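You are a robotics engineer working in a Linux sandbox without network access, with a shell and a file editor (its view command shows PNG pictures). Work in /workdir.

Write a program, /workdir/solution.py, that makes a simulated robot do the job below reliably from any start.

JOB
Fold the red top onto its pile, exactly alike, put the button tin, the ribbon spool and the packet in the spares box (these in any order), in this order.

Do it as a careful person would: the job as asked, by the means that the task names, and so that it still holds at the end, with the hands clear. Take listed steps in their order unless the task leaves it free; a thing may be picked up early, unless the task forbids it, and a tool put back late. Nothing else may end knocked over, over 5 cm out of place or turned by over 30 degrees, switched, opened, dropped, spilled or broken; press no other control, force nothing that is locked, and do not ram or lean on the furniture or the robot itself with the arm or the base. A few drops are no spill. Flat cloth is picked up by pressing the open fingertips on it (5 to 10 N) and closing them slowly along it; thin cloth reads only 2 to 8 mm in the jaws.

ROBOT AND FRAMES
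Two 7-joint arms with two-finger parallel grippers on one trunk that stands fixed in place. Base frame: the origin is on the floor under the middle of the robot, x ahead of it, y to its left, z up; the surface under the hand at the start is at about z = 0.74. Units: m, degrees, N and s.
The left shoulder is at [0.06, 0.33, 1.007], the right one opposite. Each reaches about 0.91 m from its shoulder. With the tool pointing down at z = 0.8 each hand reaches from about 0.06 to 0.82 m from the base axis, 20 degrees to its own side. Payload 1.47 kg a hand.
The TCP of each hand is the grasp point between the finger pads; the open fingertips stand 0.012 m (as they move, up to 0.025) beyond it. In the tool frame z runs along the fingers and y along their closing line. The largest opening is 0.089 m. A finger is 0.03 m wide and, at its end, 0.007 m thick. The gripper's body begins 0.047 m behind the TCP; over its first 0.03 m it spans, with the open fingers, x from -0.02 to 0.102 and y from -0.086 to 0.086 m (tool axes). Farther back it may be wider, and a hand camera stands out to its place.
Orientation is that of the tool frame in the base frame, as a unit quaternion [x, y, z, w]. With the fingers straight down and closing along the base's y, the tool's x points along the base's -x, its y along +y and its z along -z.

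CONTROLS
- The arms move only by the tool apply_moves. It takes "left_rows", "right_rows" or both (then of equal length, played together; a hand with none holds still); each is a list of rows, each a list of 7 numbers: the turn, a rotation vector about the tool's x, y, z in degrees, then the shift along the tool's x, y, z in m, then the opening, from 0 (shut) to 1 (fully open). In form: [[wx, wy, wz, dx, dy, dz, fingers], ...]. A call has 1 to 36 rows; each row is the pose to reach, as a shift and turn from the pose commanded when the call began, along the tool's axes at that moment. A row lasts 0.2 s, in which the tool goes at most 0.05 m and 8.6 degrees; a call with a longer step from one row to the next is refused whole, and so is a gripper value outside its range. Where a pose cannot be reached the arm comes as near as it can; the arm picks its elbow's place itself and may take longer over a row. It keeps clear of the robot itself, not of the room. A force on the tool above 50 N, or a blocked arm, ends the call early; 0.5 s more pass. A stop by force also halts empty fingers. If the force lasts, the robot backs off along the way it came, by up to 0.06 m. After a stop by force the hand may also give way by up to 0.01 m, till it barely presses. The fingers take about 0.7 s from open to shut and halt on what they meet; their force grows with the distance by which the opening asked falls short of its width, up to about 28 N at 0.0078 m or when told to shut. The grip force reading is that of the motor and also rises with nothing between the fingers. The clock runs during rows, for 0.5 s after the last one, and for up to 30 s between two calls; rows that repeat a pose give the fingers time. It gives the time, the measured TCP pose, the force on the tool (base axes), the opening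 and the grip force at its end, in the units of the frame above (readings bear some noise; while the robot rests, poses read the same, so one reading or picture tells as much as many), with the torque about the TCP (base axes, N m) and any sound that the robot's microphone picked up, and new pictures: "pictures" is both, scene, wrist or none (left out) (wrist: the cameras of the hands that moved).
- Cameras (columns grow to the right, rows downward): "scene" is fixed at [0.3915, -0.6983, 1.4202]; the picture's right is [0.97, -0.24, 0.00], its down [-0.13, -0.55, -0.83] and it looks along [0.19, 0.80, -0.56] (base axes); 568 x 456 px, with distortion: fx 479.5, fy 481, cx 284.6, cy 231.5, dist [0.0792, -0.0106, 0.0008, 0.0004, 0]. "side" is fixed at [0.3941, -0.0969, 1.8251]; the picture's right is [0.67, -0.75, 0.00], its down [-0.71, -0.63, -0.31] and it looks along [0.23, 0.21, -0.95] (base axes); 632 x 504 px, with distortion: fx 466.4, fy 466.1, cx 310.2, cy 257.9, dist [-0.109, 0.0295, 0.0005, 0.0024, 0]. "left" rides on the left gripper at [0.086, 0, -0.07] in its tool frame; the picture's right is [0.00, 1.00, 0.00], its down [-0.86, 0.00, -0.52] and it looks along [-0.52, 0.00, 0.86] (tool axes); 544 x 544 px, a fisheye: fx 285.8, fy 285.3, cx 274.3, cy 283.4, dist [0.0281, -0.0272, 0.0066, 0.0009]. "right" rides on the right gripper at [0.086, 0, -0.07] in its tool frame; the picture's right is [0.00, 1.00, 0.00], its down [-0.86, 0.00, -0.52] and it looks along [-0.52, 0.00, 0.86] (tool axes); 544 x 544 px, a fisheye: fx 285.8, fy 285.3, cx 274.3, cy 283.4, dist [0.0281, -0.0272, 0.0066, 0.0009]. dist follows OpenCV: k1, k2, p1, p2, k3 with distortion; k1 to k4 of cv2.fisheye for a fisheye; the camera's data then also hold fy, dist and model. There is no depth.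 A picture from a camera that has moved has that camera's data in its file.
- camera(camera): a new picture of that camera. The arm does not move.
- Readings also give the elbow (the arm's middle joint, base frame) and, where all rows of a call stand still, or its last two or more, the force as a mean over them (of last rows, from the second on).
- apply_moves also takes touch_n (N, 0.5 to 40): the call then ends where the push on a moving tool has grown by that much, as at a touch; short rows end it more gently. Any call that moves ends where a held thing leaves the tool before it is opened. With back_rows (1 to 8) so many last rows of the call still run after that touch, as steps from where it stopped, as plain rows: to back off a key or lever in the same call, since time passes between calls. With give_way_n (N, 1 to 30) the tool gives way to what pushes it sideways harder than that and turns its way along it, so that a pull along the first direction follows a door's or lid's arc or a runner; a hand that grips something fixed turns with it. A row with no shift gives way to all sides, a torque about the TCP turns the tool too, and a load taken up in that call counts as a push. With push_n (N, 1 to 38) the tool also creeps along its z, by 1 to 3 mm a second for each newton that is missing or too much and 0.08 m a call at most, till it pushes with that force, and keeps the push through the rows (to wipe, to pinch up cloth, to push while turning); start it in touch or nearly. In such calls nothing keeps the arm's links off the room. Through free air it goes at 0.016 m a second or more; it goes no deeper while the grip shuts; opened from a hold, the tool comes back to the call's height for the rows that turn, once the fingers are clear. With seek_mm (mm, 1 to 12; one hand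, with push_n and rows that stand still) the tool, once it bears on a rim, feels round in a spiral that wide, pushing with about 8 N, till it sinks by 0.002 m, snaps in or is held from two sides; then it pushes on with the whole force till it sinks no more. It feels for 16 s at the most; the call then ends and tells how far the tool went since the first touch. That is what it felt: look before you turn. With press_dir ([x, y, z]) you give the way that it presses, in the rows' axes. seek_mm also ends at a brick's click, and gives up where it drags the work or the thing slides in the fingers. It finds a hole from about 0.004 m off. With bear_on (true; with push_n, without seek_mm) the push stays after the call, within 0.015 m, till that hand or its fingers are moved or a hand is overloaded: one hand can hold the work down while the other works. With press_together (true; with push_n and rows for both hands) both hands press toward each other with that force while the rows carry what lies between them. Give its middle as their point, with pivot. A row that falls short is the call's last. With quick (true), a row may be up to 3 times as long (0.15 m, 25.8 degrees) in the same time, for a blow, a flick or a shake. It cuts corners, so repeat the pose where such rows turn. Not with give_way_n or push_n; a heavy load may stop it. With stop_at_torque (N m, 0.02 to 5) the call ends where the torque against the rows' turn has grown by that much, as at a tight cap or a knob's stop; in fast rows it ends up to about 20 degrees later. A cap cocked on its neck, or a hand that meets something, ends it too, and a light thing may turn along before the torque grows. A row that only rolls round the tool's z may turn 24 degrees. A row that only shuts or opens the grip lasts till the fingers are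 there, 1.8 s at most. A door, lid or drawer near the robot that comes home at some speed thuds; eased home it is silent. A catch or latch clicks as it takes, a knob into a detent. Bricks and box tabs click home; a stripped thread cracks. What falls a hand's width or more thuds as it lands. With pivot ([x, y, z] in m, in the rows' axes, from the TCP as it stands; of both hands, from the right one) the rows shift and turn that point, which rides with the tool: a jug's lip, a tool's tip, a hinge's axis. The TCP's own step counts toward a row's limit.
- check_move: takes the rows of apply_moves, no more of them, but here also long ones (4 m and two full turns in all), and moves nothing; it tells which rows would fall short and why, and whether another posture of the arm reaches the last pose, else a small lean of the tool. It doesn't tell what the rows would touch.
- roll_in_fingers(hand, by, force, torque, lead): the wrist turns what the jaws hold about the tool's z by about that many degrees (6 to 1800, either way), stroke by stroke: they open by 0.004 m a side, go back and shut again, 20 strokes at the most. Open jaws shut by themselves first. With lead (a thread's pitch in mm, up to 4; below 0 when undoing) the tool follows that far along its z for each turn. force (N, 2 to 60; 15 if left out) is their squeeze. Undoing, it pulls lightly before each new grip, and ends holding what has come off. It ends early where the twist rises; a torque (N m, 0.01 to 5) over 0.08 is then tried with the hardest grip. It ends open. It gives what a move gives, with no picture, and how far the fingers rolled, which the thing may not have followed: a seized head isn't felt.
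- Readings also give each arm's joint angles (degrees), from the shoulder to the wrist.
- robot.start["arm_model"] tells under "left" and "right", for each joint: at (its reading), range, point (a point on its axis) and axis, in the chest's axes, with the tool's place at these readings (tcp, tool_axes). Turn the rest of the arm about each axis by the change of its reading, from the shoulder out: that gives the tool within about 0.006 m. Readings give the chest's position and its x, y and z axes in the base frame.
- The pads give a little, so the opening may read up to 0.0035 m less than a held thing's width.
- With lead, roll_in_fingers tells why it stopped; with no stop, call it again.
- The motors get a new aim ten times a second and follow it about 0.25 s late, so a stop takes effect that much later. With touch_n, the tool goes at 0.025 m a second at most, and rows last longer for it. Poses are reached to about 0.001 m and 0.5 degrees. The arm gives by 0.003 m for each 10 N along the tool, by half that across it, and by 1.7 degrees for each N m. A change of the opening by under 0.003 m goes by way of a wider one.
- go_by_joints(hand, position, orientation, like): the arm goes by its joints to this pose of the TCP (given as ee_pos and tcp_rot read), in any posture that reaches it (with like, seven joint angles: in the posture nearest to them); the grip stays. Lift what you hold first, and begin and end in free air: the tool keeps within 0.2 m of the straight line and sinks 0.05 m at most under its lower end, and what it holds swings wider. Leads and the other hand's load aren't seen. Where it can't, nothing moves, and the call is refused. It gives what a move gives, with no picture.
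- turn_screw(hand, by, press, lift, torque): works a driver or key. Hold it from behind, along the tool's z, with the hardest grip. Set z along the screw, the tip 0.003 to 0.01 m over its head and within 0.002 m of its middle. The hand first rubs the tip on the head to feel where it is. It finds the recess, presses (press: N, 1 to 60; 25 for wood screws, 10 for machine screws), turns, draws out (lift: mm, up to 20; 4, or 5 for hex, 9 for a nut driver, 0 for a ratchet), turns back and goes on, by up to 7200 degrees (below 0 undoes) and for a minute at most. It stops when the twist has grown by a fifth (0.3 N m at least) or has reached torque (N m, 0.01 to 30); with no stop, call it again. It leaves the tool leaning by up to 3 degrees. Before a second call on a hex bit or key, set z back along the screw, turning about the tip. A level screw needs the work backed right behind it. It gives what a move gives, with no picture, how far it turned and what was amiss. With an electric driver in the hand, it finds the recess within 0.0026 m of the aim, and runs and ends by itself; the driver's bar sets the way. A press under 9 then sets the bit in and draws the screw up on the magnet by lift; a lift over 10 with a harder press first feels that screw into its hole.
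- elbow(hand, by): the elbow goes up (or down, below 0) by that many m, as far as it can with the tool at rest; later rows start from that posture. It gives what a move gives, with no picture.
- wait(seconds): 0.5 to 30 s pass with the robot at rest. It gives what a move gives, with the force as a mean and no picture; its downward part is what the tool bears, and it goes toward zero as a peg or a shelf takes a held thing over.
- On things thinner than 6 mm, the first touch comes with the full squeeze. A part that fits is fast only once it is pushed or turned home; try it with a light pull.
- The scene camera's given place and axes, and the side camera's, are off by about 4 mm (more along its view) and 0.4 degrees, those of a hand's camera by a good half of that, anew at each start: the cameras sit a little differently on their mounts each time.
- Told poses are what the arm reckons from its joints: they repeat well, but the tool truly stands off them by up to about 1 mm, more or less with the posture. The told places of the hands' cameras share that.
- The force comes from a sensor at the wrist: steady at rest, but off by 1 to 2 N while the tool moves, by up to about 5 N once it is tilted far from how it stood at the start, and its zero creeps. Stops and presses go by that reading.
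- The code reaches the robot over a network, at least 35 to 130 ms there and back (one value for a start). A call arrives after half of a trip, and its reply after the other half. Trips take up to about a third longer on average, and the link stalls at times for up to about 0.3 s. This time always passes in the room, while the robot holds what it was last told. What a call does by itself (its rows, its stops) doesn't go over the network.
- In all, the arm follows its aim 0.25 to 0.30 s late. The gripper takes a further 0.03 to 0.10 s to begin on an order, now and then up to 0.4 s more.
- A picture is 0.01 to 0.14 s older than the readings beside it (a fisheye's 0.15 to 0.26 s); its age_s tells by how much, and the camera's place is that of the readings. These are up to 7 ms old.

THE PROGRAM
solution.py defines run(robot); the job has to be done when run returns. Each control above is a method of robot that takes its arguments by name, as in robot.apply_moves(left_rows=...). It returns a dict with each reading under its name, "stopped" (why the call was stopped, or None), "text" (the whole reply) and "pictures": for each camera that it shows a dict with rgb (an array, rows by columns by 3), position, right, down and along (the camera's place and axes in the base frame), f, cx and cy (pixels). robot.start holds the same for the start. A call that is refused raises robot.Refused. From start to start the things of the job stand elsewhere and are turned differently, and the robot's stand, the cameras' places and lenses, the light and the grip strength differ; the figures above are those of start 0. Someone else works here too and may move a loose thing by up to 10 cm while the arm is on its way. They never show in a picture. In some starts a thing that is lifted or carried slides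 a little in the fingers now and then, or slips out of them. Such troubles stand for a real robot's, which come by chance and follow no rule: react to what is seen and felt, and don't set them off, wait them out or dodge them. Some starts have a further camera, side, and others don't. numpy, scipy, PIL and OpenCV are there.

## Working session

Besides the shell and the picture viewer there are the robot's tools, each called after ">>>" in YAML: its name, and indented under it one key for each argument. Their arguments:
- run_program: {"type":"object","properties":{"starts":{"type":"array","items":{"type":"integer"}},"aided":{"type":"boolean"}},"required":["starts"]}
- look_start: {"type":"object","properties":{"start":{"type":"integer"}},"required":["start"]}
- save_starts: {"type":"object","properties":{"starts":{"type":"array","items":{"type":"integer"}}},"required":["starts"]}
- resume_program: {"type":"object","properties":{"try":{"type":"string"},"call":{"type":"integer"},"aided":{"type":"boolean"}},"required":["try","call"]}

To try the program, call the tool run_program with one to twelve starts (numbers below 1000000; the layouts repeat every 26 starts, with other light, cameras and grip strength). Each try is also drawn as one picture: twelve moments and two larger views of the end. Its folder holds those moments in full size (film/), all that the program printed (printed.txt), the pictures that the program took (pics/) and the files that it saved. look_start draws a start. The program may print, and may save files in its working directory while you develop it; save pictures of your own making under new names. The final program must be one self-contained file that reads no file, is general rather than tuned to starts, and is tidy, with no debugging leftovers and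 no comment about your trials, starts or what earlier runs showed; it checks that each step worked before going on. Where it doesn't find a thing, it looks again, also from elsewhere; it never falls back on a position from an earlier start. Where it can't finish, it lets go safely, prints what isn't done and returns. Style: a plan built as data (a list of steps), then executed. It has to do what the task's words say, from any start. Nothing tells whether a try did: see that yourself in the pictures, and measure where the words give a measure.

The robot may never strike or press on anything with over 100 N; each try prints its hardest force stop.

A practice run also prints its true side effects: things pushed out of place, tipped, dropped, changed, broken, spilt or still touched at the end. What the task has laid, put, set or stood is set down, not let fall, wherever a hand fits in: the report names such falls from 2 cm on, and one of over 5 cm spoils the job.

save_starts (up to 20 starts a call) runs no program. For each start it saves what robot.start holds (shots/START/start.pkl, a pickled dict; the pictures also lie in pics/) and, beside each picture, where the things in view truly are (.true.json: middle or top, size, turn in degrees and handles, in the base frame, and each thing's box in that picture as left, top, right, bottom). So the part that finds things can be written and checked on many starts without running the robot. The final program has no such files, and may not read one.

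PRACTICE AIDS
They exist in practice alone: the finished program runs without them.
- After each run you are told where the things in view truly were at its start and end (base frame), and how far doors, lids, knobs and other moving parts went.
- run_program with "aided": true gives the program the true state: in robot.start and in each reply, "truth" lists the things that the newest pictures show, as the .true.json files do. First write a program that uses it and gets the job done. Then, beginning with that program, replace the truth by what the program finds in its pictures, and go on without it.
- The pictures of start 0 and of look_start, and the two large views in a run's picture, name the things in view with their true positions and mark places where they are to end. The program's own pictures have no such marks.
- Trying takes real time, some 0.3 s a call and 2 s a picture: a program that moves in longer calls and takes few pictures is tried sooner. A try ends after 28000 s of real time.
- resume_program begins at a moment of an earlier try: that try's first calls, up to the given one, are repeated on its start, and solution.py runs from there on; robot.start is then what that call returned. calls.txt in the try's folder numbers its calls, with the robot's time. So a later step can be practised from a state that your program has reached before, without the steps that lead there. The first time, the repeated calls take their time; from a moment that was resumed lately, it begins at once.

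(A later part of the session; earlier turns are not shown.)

View /workdir/dev/a.png

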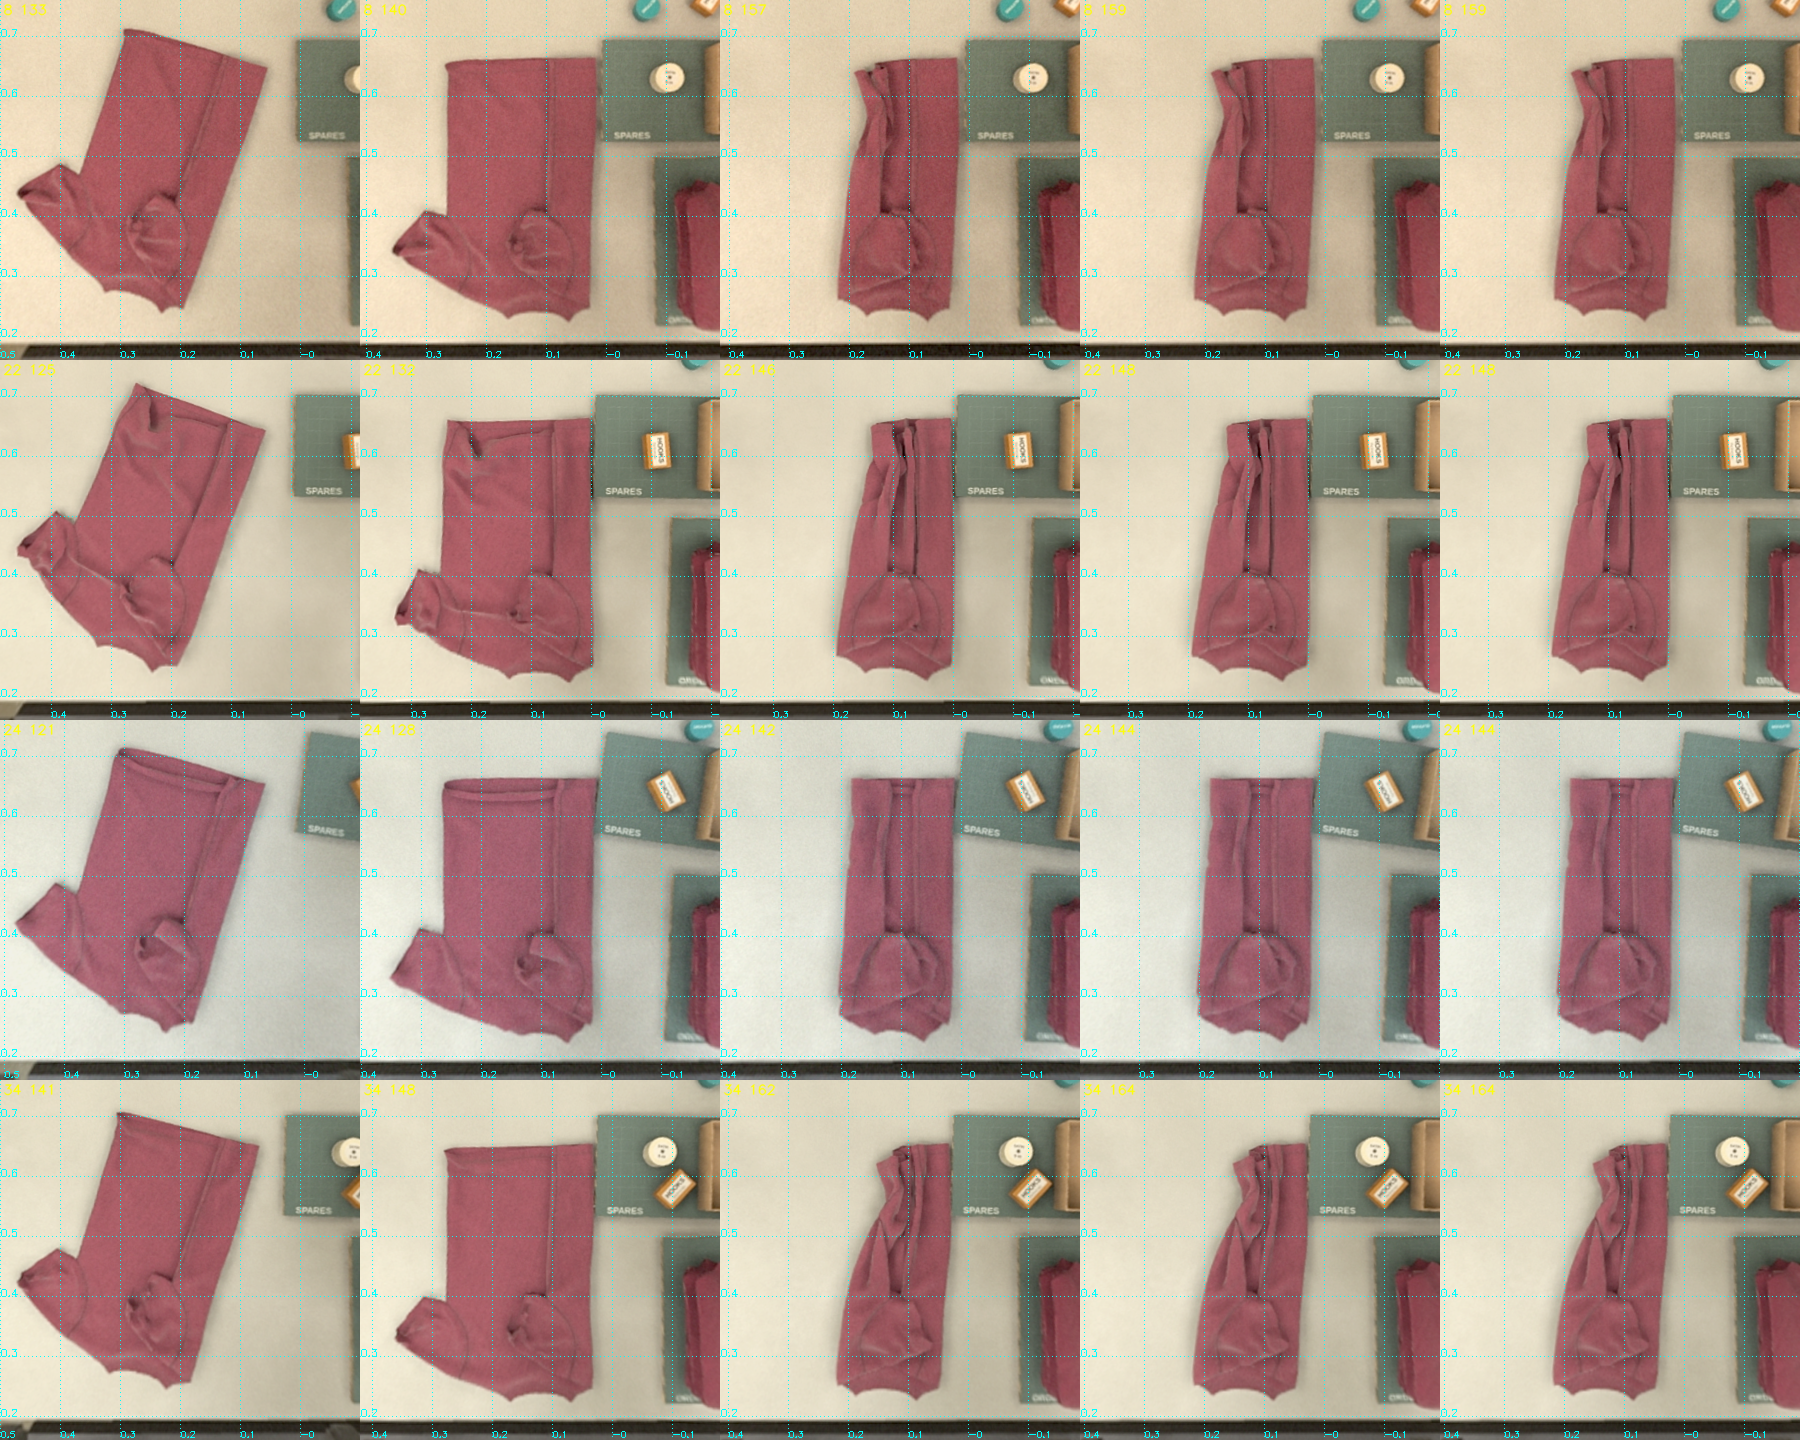

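```bash
cd /workdir/dev; wc -l c1_base.py c1b_things.py c3_spares.py c2_cloth.py c4_plan.py; cat c2_cloth.py
```

```text
  317 c1_base.py
  111 c1b_things.py
  184 c3_spares.py
  403 c2_cloth.py
   53 c4_plan.py
 1068 total


# ---------------------------------------------------------------- the red top

V = {}
Nip = namedtuple("Nip", "anchor outward yaw lean")  # where the inner finger stays, and the way to the outer one
Flap = namedtuple("Flap", "anchor target peak low")  # where an edge is taken and laid; its height on the way and there
UPRIGHT = np.zeros(2)


class Flat:
    """A top that lies flat: u runs from its shoulders to its hem, v to the left of its middle line."""

    def __init__(self, patch, angle=0):
        self.patch, self.origin, self.angle = patch, patch.mean(0), angle
        self.align(0, 0)

    def align(self, slope, shift):
        """Move the middle line, and measure the cloth along it."""
        self.origin = self.origin + shift * unit(self.angle + 90)
        self.angle += math.degrees(math.atan(slope))
        self.u, self.v = unit(self.angle), unit(self.angle + 90)
        u, v = (self.patch - self.origin) @ self.u, (self.patch - self.origin) @ self.v
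        if abs(v).min() > 0.01:
            raise Trouble("the red top doesn't lie straight")
        neck, hem = np.percentile(u[abs(v) < 0.08], [0, 100])
        self.origin, self.length, self.points = self.origin + neck * self.u, hem - neck, np.c_[u - neck, v]

    def centred(self, first, last):
        """With the middle line between the sides, along a stretch given in shares of the length."""
        for _ in range(2):
            self.align(*(self.line(1, first, last) + self.line(-1, first, last)) / 2)
        return self

    def at(self, u, v):
        return self.origin + turned((u, v), self.angle)

    def edge(self, side, u, within=0.003):
        """How far the cloth reaches out to one side."""
        return np.max(side * self.points[abs(self.points[:, 0] - u) < within, 1], initial=0)

    def width(self, u, within=0.003):
        return self.edge(1, u, within) + self.edge(-1, u, within)

    def ends(self, v):
        """Where the cloth begins and ends, from the shoulders."""
        cut = self.points[abs(self.points[:, 1] - v) < 0.002, 0]
        return np.min(cut, initial=self.length), np.max(cut, initial=0)

    def line(self, side, first, last):
        """Slope and offset of one side's edge."""
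        cuts = self.length * np.linspace(first, last, 12)
        return np.polyfit(cuts, [side * self.edge(side, u) for u in cuts], 1)

    def collar(self):
        """The middle of the notch that the collar makes in the outline, if that is clear, and its depth."""
        cuts = np.arange(-0.11, 0.11, 0.002)
        outline = np.minimum([self.ends(v)[0] for v in cuts], 0.06)

        def depth(pair):
            return outline[pair[0] + 8:pair[1] - 7].mean() - outline[list(pair)].mean()

        pair = max(((middle - half, middle + half) for middle in range(42, 69) for half in range(21, 30)), key=depth)
        return cuts[list(pair)].mean() * (depth(pair) > 0.0085), depth(pair)


def sleeve_end(points, way):
    """The middle of a sleeve, a finger's bite from its end."""
    return points[abs(points @ way - (points @ way).max() + 0.033) < 0.003].mean(0)


class Top:
    """The steps that take the red top from a heap to its pile. Each check measures the top for the next step."""

    def __init__(self, arms, table):
        self.arms, self.table = arms, table
        self.heap = self.near = self.neck = self.slant = self.middle = self.flat = self.packet = self.grown = None
        self.misses = 0

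    def note(self, *a):
        pass

    def survey(self):
        """Find the pile, and choose a lane on the table whose far end both hands reach."""
        self.arms.park()
        self.table.find_pile()
        picture = self.arms.look("left", (0.45, 0.25))
        self.near, left = table_edges(picture)
        self.neck = np.array([max(self.near + 0.01, 0.255), min(left - 0.28, 0.28)])
        self.slant = heading((0.6, 0.1 - self.neck[1]))
        self.heap = self.cloth(picture).mean(0)
        self.note("lane", self.near, left, self.neck, self.slant)

    def is_found(self):
        return self.heap is not None and self.table.find_all()

    def lane(self, x):
        return self.neck + (x - self.neck[0]) * unit(self.slant) / unit(self.slant)[0]

    def needs(self, xy, margin=0.0):
        """Whether places lie where the top is going to be handled."""
        width = np.interp((xy - self.neck) @ unit(self.slant), (0.4, 0.5), (0.29, 0.195))
        return (((xy - self.neck) @ unit(self.slant - 90) < width + margin)
                | (np.linalg.norm(xy - self.heap, axis=-1) < 0.17 + margin))

    def cloth(self, picture, height=0.004):
        """The places that the top covers, by this picture or else by others."""
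        for picture in chain([picture], self.table.views()):
            for patch in red_patches(picture, TABLE + height):
                if length(patch.mean(0) - self.table.pile.xy) > 0.2:
                    return patch
        raise Trouble("the red top isn't in view")

    def see(self, xy, height=0.004):
        return self.cloth(self.arms.look("left", xy), height)

    def nip(self, nips, opening=0.5, height=0.004, least=0.001):
        """Press the open fingertips on the cloth and draw the outer one up to the inner one; deeper after a miss."""
        arms, gap = self.arms, opening * JAW / 2
        down = {hand: reach(hand, nip.anchor + nip.outward * (gap - 0.008 * self.misses), TABLE + height,
                            nip.yaw, nip.lean, opening, level=True) for hand, nip in nips.items()}
        above = {hand: reach(hand, state[:2], TABLE + 0.14, state[3], state[4:6], opening) for hand, state in down.items()}
        shut = {hand: pose(down[hand][:2] - gap * turned(nip.outward, down[hand][3] - nip.yaw), grip=0)
                for hand, nip in nips.items()}
        arms.move(above, raised(down, 0.016), {**raised(down), "rows": 2})
        arms.move({"rows": 3, **{hand: pose() for hand in nips}}, {"rows": 5, **shut}, push_n=6)
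        self.note("shut")
        self.misses = self.misses + 1 if min(map(arms.width, nips)) < least else 0
        if self.misses:
            self.release({hand: nip.outward for hand, nip in nips.items()}, 0.015)
            raise Trouble("the fingers caught too little cloth")
        return down

    def release(self, ways, sweep, lift=0.004, opening=0.35):
        """Open with the inner finger still, stroke the pinched edge out flat, and rise."""
        start, gap = {hand: self.arms.state[hand] for hand in ways}, opening * JAW / 2

        def away(distance, rise):
            return {hand: reach(hand, state[:2] + ways[hand] * distance, state[2] + rise, state[3], state[4:6], opening)
                    for hand, state in start.items()}

        self.note("release")
        self.arms.move(away(0, 0), {**away(gap + sweep, lift), "rows": 3}, away(gap + sweep, 0.1))

    def spread(self):
        """Hang the top between the hands by its sleeve ends and draw it down onto the table."""
        arms, hang = self.arms, self.lane(0.42)
        outward = {hand: unit(self.slant + 90 * side) for hand, side in SIDE.items()}
        patch = self.cloth(arms.look("left", self.heap - (0.06, 0)))
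        if np.ptp(patch @ outward["left"]) > 0.36:
            nips = {hand: Nip(sleeve_end(patch, way), way, 180 + self.slant, UPRIGHT) for hand, way in outward.items()}
            yaws = {hand: 180 + self.slant for hand in HANDS}
        else:
            near, far = heap_ends(patch)
            line = heading(far - near)
            nips = {"left": Nip(near + turned((0.032, 0.013), line), unit(line + 225), line + 135, 20 * unit(line - 45)),
                    "right": Nip(far + turned((-0.032, 0.01), line), unit(line + 8), line + 98, 20 * unit(line + 98))}
            yaws = {"left": 60 + self.slant, "right": 220 + self.slant}
        span = nips["right"].anchor - nips["left"].anchor
        centre = nips["left"].anchor + span / 2

        def both(middle, z, half, share=1.0):
            arm = max(half, length(span) / 2 - 0.01) * unit((1 - share) * (180 + heading(span)) + share * (90 + self.slant))
            return {hand: reach(hand, middle + SIDE[hand] * arm, TABLE + z, (1 - share) * nip.yaw + share * yaws[hand],
                                (1 - share) * nip.lean) for hand, nip in nips.items()}

        def pull():
            return (arms.force("right") - arms.force("left"))[1]

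        for hand, nip in nips.items():
            arms.settle(hand, reach(hand, nip.anchor + 0.03 * nip.outward + (0, 0.1 * SIDE[hand]), 0.95, nip.yaw, nip.lean, 0.5))
        self.note("ready", arms.reading["left_joint angles"])
        self.nip(nips)
        arms.move(both(centre, 0.12, 0.11, 0.05), both(centre, 0.26, 0.15, 0.3),
                  both((centre + hang) / 2, 0.38, 0.18, 0.75), both(hang, 0.4, 0.2))
        slack = min(pull(), 2)
        for half in np.arange(0.212, 0.27, 0.006):
            arms.move(both(hang, 0.4, half))
            if pull() > slack + 2.5:
                break
        self.note("taut", half, slack, pull(), "scene")
        hem = self.lane(self.near - 0.155 * unit(self.slant)[1])
        way = [(-0.02, 0.36), (-0.02, 0.31), (0.06, 0.24), (0.18, 0.12), (0.275, 0.06), (0.305, 0.008)]
        arms.move(*[both(hem + u * unit(self.slant), z, half - 0.004) for u, z in way], speed=0.2)
        self.release(outward, 0.025, 0.01)

    def is_spread(self):
        """The body lies flat, with the hem near and the sleeves far; the shoulders may be folded under it."""
        top = self.flat = Flat(self.see(self.lane(0.42)), 180 + self.slant).centred(0.53, 0.87)
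        self.note("spread", top.origin, top.angle, top.length, top.edge(1, 0.18))
        return (abs(top.angle - 180 - self.slant) < 15 and top.length > 0.26
                and top.width(0.08, 0.1) > 0.38 and 0.28 < top.width(top.length - 0.08, 0.06) < 0.35)

    def turn_over(self):
        """Turn the body off the shoulders like a page; if they lie open, hang the top by its hem and draw it down."""
        top = self.flat
        ahead = -top.u
        hems = {hand: top.at(top.ends(-0.125 * side)[1] - V['hb'], -V['hv'] * side) for hand, side in SIDE.items()}
        nips = {hand: Nip(hems[hand], top.u, top.angle + 90 * side, 12 * side * top.v) for hand, side in SIDE.items()}
        page = np.mean([(top.origin - hem) @ ahead for hem in hems.values()])
        end = page + max(page, 0.275) + 0.045
        while max(length(hem + end * ahead - SHOULDER[hand][:2]) for hand, hem in hems.items()) > 0.85:
            end -= 0.005
        self.note("page", page, end)
        page = min(page, end / 2 - 0.015)

        def both(u, z):
            return raised({hand: reach(hand, nip.anchor + u * ahead - V['st'] * SIDE[hand] * top.v, TABLE + z, nip.yaw, nip.lean * (1 - u / end), 0)
                           for hand, nip in nips.items()})

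        for hand, nip in nips.items():
            self.arms.settle(hand, reach(hand, nip.anchor + 0.06 * ahead, 0.93, nip.yaw, nip.lean, 0.5))
        self.nip(nips)
        if top.length < 0.345:
            way = page * np.array([(0.1, 0.2), (0.45, 0.62), (1, 0.82), (1.6, 0.55)])
        else:
            way = [(0.04, 0.1), (0.12, 0.3), (0.1, 0.46), (0.02, 0.46), (0.06, 0.41), (0.15, 0.33), (0.34, 0.15), (0.48, 0.06)]
        self.arms.move(*[both(u, z) for u, z in way], both(end, 0.005), speed=0.2)
        self.note("pull", self.arms.force("left"), self.arms.force("right"), "scene", "left", "right")
        self.release({hand: ahead for hand in HANDS}, 0.04, 0.015)

    def is_face_down(self, x=0.62):
        top = self.flat = Flat(self.see(self.lane(x)), self.slant).centred(0.55, 0.85)
        top.align(0, top.collar()[0])
        self.note("turned", top.origin, top.angle, top.length, top.collar()[1], top.edge(1, 0.3), top.edge(-1, 0.1, 0.1), top.edge(1, 0.1, 0.1))
        return top.length > 0.32 and min(top.edge(side, 0.08, 0.08) for side in (-1, 1)) > 0.18

    def drag(self, presses, neck, angle):
        """Slide the flat top till its collar lies at a place; each hand presses on it at its (u, v)."""
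        def place(origin, turn):
            return {hand: reach(hand, origin + turned(presses[hand], turn), TABLE + 0.005,
                                180 + turn - 25 * side, grip=0.9, level=True) for hand, side in SIDE.items()}

        down = place(self.flat.origin, self.flat.angle)
        self.arms.move({"left": raised(down, 0.1)["left"]}, raised(down, 0.1), raised(down, 0.016), {**raised(down), "rows": 2})
        self.arms.move({**raised(down), "rows": 3}, raised(place(neck, angle)), speed=0.1, push_n=4)
        self.flat.origin, self.flat.angle = neck, angle
        self.note("slid")
        self.arms.lift_off()

    def draw_near(self):
        self.drag({hand: (self.flat.ends(0.105 * side)[0] + 0.018, 0.105 * side) for hand, side in SIDE.items()},
                  self.neck, self.slant)

    def is_near(self):
        return self.is_face_down(0.5) and length(self.flat.origin - self.neck) < 0.06

    def smooth(self):
        """Pull out a pleat or a tucked collar: drag the top away by its hem, and back by its shoulders."""
        if self.flat.length < 0.416 or self.flat.collar()[1] < 0.0088:
            self.drag({hand: (self.flat.length - 0.06, 0.105 * side) for hand, side in SIDE.items()},
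                      self.lane(0.41), self.slant)
            if self.is_face_down():
                self.draw_near()

    def slide_over(self):
        """Slide the top as far toward the middle as there is room, so that both hands reach its left side."""
        board = board_edge(self.arms.look("left", self.flat.at(0.25, 0)))
        limits = [board + 0.095, self.table.pile.xy[1] + 0.31, *(thing.xy[1] + 0.12 for thing in self.table.spares)]
        self.middle = np.array([max(self.near + 0.01, 0.228), np.clip(max(limits), 0, 0.125)])
        self.note("middle", np.array(limits))
        self.drag({"left": (0.05, -0.03), "right": (0.36, -0.03)}, self.middle, 0)

    def is_in_middle(self):
        return self.is_side_in(SIDE["right"]) and length(self.flat.origin - self.middle) < 0.06

    def fold_in(self, side, flaps, sweep):
        """Turn one side inward, by the flap given for each hand. A slanted pinch is mirrored in the crease."""
        arms, outward, yaw = self.arms, side * self.flat.v, 180 + self.flat.angle

        def over(hand, share, drop=0.0, lean=0):
            anchor, target, peak, low = flaps[hand]
            return reach(hand, anchor + share * (target - anchor), TABLE + peak + drop * (low - peak),
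                         yaw + (1 - 2 * share) * (taken[hand][3] - yaw), lean * outward)

        arms.move({"left": reach("left", flaps["left"].anchor, 0.9, yaw, grip=0.5)})
        taken = self.nip({hand: Nip(flap.anchor, outward, yaw, UPRIGHT) for hand, flap in flaps.items()})
        arms.move(*[{hand: over(hand, share) for hand in flaps} for share in (0.4, 0.56)])
        if "right" in flaps:
            arms.move({"left": over("left", 0.85, 0.55), "right": over("right", 1, 1)})
            self.release({"right": -outward}, 0.015)
            arms.move({"right": parked("right")})
        arms.move({"left": over("left", 1, 1, 38)})
        self.release({"left": -outward}, sweep)

    def sleeve(self, side):
        top, crease = self.flat, 0.092
        u, v = sleeve_end(top.points[top.points[:, 0] < 0.26] * (1, side), (0, 1))
        return Flap(top.at(u, side * v), top.at(u - 0.005, side * (2 * crease - v)),
                    0.013 + 0.9 * (v - crease), 0.03 + 0.005 * side)

    def hem(self, side):
        """The side seam, as near to the hem as the right hand reaches with ease."""
        top, crease = self.flat, 0.086
        u = top.ends(0.12 * side)[1] - 0.03
        u -= np.clip(1.3 * (length(top.at(u, 0.125 * side) - SHOULDER["right"][:2]) - 0.748), 0, V['most'])
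        v = top.edge(side, u) - 0.021
        return Flap(top.at(u, side * v), top.at(u, side * (2 * crease - v)), 0.013 + 0.8 * (v - crease), 0.018)

    def fold_side(self, side):
        """Lay a sleeve across the back, and with it the corner of the hem."""
        self.fold_in(side, {"left": self.sleeve(side), "right": self.hem(side)} if self.hem_corner(side)[1] > 0.125
                     else {"left": self.sleeve(side)}, 0.02)

    def is_side_in(self, side):
        top = self.flat = Flat(self.see(self.flat.at(0.25, 0), 0.008), self.flat.angle)
        if side < 0:
            top.align(*top.line(1, 0.55, 0.85) - (0, min(0.155, top.width(0.25) - 0.08)))
            top.align(0, top.collar()[0])
        else:
            top.centred(0.14, 0.48)
        self.note("side", top.origin, top.angle, np.array(top.collar()), np.array([[top.edge(s, u, 0.01) for u in (0.06, 0.13, 0.2, 0.3, 0.38)] for s in (-1, 1)]))
        return top.length > 0.33 and top.edge(side, 0.09, 0.09) < 0.125

    def hem_corner(self, side):
        top = self.flat
        return farthest(top.points[top.points[:, 0] > top.length - 0.12] * (1, side), unit(80))

    def fold_corner(self, side):
        """Bring in the corner of the hem if it still sticks out."""
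        top, (u, v) = self.flat, self.hem_corner(side)
        if v > 0.1:
            target = top.at(min(u, top.length - 0.045), side * np.interp(v, (0.095, 0.15), (0.078, 0.054)))
            anchor = top.at(u - 0.033, side * (min(v, top.edge(side, u - 0.033) + 0.006) - 0.034))
            self.fold_in(side, {"left": Flap(anchor, target, 0.013 + 0.3 * v, 0.02)}, 0.012)

    def is_corner_in(self, side):
        return self.is_side_in(side) and self.hem_corner(side)[1] < 0.118

    def abreast(self, middle, z, angle, apart, grip=KEEP):
        """Both hands side by side, leaning toward each other, their fingers closing along the heading."""
        left = unit(angle + 90)
        return {hand: reach(hand, middle + apart * side * left, z, 180 + 90 * side + angle, -12 * side * left, grip)
                for hand, side in SIDE.items()}

    def nip_end(self, middle, angle, apart, opening, least, pitch=0):
        """Take the far end of the folded cloth with both hands."""
        ahead, left = unit(angle), unit(angle + 90)
        above = self.abreast(middle, 0.95, angle, apart + 0.05, opening)
        self.arms.move({"left": above["left"]})
        self.arms.settle("right", above["right"])
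        self.nip({hand: Nip(middle + apart * side * left, ahead, 180 + 90 * side + angle, pitch * ahead - 12 * side * left)
                  for hand, side in SIDE.items()}, opening, 0.005, least)

    def halve(self):
        """Lay the hem over onto the shoulders."""
        top, bite, fold = self.flat, 0.03, 0.2
        right, left = (top.edge(side, top.length - 0.035) for side in (-1, 1))
        middle, apart = (left - right) / 2, max(0.052, (left + right) / 2 - 0.022)
        hem = np.median([top.ends(middle + v)[1] for v in (-0.04, 0, 0.04)])
        flap = hem - bite - fold
        self.nip_end(top.at(hem - bite, middle), top.angle, apart, 0.5, 0.002)
        way = [(0.2 * flap, 0.75 * flap), (0.012 - 0.15 * flap, 0.8 * flap), (0.012 - 0.85 * flap, 0.035), (0.012 - flap, 0.014)]
        self.arms.move(*[self.abreast(top.at(fold + u, 0), TABLE + 0.012 + z, top.angle, min(apart, 0.064)) for u, z in way],
                       speed=0.15)
        self.release({hand: -top.u for hand in HANDS}, 0.02)

    def is_halved(self):
        self.packet = Flat(self.see(self.flat.at(0.2, 0), 0.014), self.flat.angle)
        return self.packet.length < 0.28

    def stack(self):
        """Hang the packet by its fold and draw it down onto the pile, which turns its front up."""
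        self.table.find_pile()
        arms, pile, top, drop = self.arms, self.table.pile, self.packet, 0.203
        end = np.median([top.ends(v)[1] for v in (-0.05, 0, 0.05)])
        right, left = (top.edge(side, end - 0.03) for side in (-1, 1))
        fold, apart = top.at(end, (left - right) / 2), max(0.052, (left + right) / 2 - 0.022)
        front = fold - self.flat.at(0, self.flat.collar()[0] / 2)
        angle, ahead = heading(front), unit(pile.angle)
        self.note("packet", length(front), top.length, angle - top.angle, left + right)
        self.nip_end(fold - 0.045 * unit(angle), angle, apart, 0.7, 0.004, -6)
        lift = [(0.07, TABLE + 0.06), (0.145, TABLE + 0.85 * drop), (0.145, pile.level + drop + 0.04)]
        arms.move(*[self.abreast(fold - back * unit(angle), z, angle, apart) for back, z in lift], speed=0.18)
        self.note("hang", "scene")
        goal = pile.xy - 0.5 * (length(front) - 0.205) * ahead + (0.006, -0.004)
        arms.move(self.abreast(goal + 0.15 * ahead, pile.level + drop + 0.035, pile.angle, apart), speed=0.2)
        way = [(0.15, drop - 0.012), (0.085, drop - 0.03), (0.008, drop - 0.095), (-0.056, 0.042), (-0.073, 0.028)]
        arms.move(*[self.abreast(goal + x * ahead, pile.level + z, pile.angle, apart) for x, z in way], speed=0.12)
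        self.release({hand: -ahead for hand in HANDS}, 0.022)
        arms.move({"left": pose((0.42, 0.05), 1.02, 220, UPRIGHT), "right": reach("right", pile.xy - (0, 0.05), 1.0, 130)})

    def is_stacked(self):
        """The pile has grown, and its print shows on top."""
        pile, self.grown = self.table.pile, self.table.view_pile(self.table.pile.xy)
        self.note("end", "scene", self.grown.level - pile.level, len(self.grown.pattern))
        self.note("offset", self.grown.xy - pile.xy, pile.outside(self.grown.patch - pile.xy, pile.angle).max(), squareness(self.grown.patch))
        return self.grown.level > pile.level + 0.012 and len(self.grown.pattern) > len(pile.pattern) / 2

    def pat(self):
        """Pat down the middle of the packet and the corners by which it was held."""
        pile = self.table.pile
        for *place, height in [(0.02, 0, 0.02), (-0.085, 0.05, 0.022), (-0.085, -0.05, 0.022)]:
            down = {"right": reach("right", pile.xy + turned(place, pile.angle), pile.level + height, 180 + pile.angle,
                                   grip=0.55, level=True)}
            self.arms.move(raised(down, 0.06), raised(down, 0.02))
            self.arms.move(raised(down), touch_n=8)
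            self.note("pat")
            self.arms.move(raised(down, 0.06))

    def is_neat(self):
        pile = self.table.pile
        return self.is_stacked() and pile.outside(self.grown.patch - pile.xy, pile.angle).max() < 0.03
```

```bash
cd /workdir/dev; cat c4_plan.py; cat final.py; cat mk.sh; cat e25.py; cat e26.py; cat dry.sh
```

```text
# ---------------------------------------------------------------- the plan

Step = namedtuple("Step", "what act check arguments", defaults=[()])
TRIES = 4


def plan(arms):
    table = Table(arms)
    top = Top(arms, table)
    return [
        Step("find the red top, its pile and the spares", top.survey, top.is_found),
        Step("make room for folding", table.clear, table.is_clear, [top.needs]),
        Step("spread the top out", top.spread, top.is_spread),
        Step("turn it face down", top.turn_over, top.is_face_down),
        Step("draw it near", top.draw_near, top.is_near),
        Step("smooth it", top.smooth, top.is_near),
        Step("fold in the right side", top.fold_side, top.is_side_in, [SIDE["right"]]),
        Step("bring in the right corner", top.fold_corner, top.is_corner_in, [SIDE["right"]]),
        Step("slide the top to the middle", top.slide_over, top.is_in_middle),
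        Step("fold in the left side", top.fold_side, top.is_side_in, [SIDE["left"]]),
        Step("bring in the left corner", top.fold_corner, top.is_corner_in, [SIDE["left"]]),
        Step("fold the top in half", top.halve, top.is_halved),
        Step("lay it on its pile", top.stack, top.is_stacked),
        Step("pat it flat", top.pat, top.is_neat),
        *[Step(f"put the {thing.name} in the spares box", table.put_away, table.is_boxed, [thing]) for thing in table.spares],
    ]


def attempt(arms, step, action):
    """Run a step's action or check; after trouble, let go safely."""
    try:
        return action(*step.arguments)
    except (Trouble, arms.robot.Refused, ValueError, IndexError) as trouble:
        print(f"{step.what}: {trouble}")
        arms.let_go()
        return False


def run(robot):
    """Do the steps in order. Where a check fails, go on after the last step whose check still holds."""
    arms = Arms(robot)
    steps = plan(arms)
    tries, done = [0] * len(steps), 0
    while done < len(steps) and tries[done] < TRIES:
        tries[done] += 1
        attempt(arms, steps[done], steps[done].act)
        done += 1
        while done > 0 and not attempt(arms, steps[done - 1], steps[done - 1].check):
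            done -= 1
    arms.let_go()
    print("Not done: " + "; ".join(step.what for step in steps[done:]) if steps[done:] else "All done.")
import re,ast,sys
s=''.join(open('/workdir/dev/'+f).read() for f in ('c1_base.py','c1b_things.py','c3_spares.py','c2_cloth.py','c4_plan.py'))
s=s.replace("    def note(self, *a):\n        pass\n\n","")
s=''.join(l for l in s.splitlines(True) if not re.match(r'\s*(self\.note\(|self\.score =)',l))
assert 'note(' not in s and 'V[' not in s and '.score' not in s
ast.parse(s)
open('/workdir/solution.py','w').write(s)
print(len(s.splitlines()),'lines; longest',max(map(len,s.splitlines())))
cd /workdir/dev; python mkkeys.py; cat c1_base.py c1b_things.py c3_spares.py c2_cloth.py c4_plan.py keys.py hook.py $1 > ../solution.py
def main(robot): _run(robot)
V.update(most=0.055)
A=dict(hv=0.142,hb=0.02,st=0);B=dict(hv=0.142,hb=0.02,st=0.005);C=dict(hv=0.125,hb=0.02,st=0.006)
VAR={8:A,34:B,11:C,37:B,24:A,50:B,22:C,20:A,46:C,41:B,13:C,38:A}
_plan=plan
def plan(arms): return _plan(arms)[:-6]
def main(robot):
    s=which(robot); V.update(VAR.get(s,A)); log(s,V); _run(robot)
cd /workdir/dev; P=../runs/028_start38/pics; L=$(ls $P | grep left.png | cut -c1-3 | tr '\n' ' '); echo $L; NOSP=1 python fake.py 38 $P/012_right.png $(for i in $X; do echo $P/${i}_left.png; done) | tail -${1:-6} | cut -c1-200
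```

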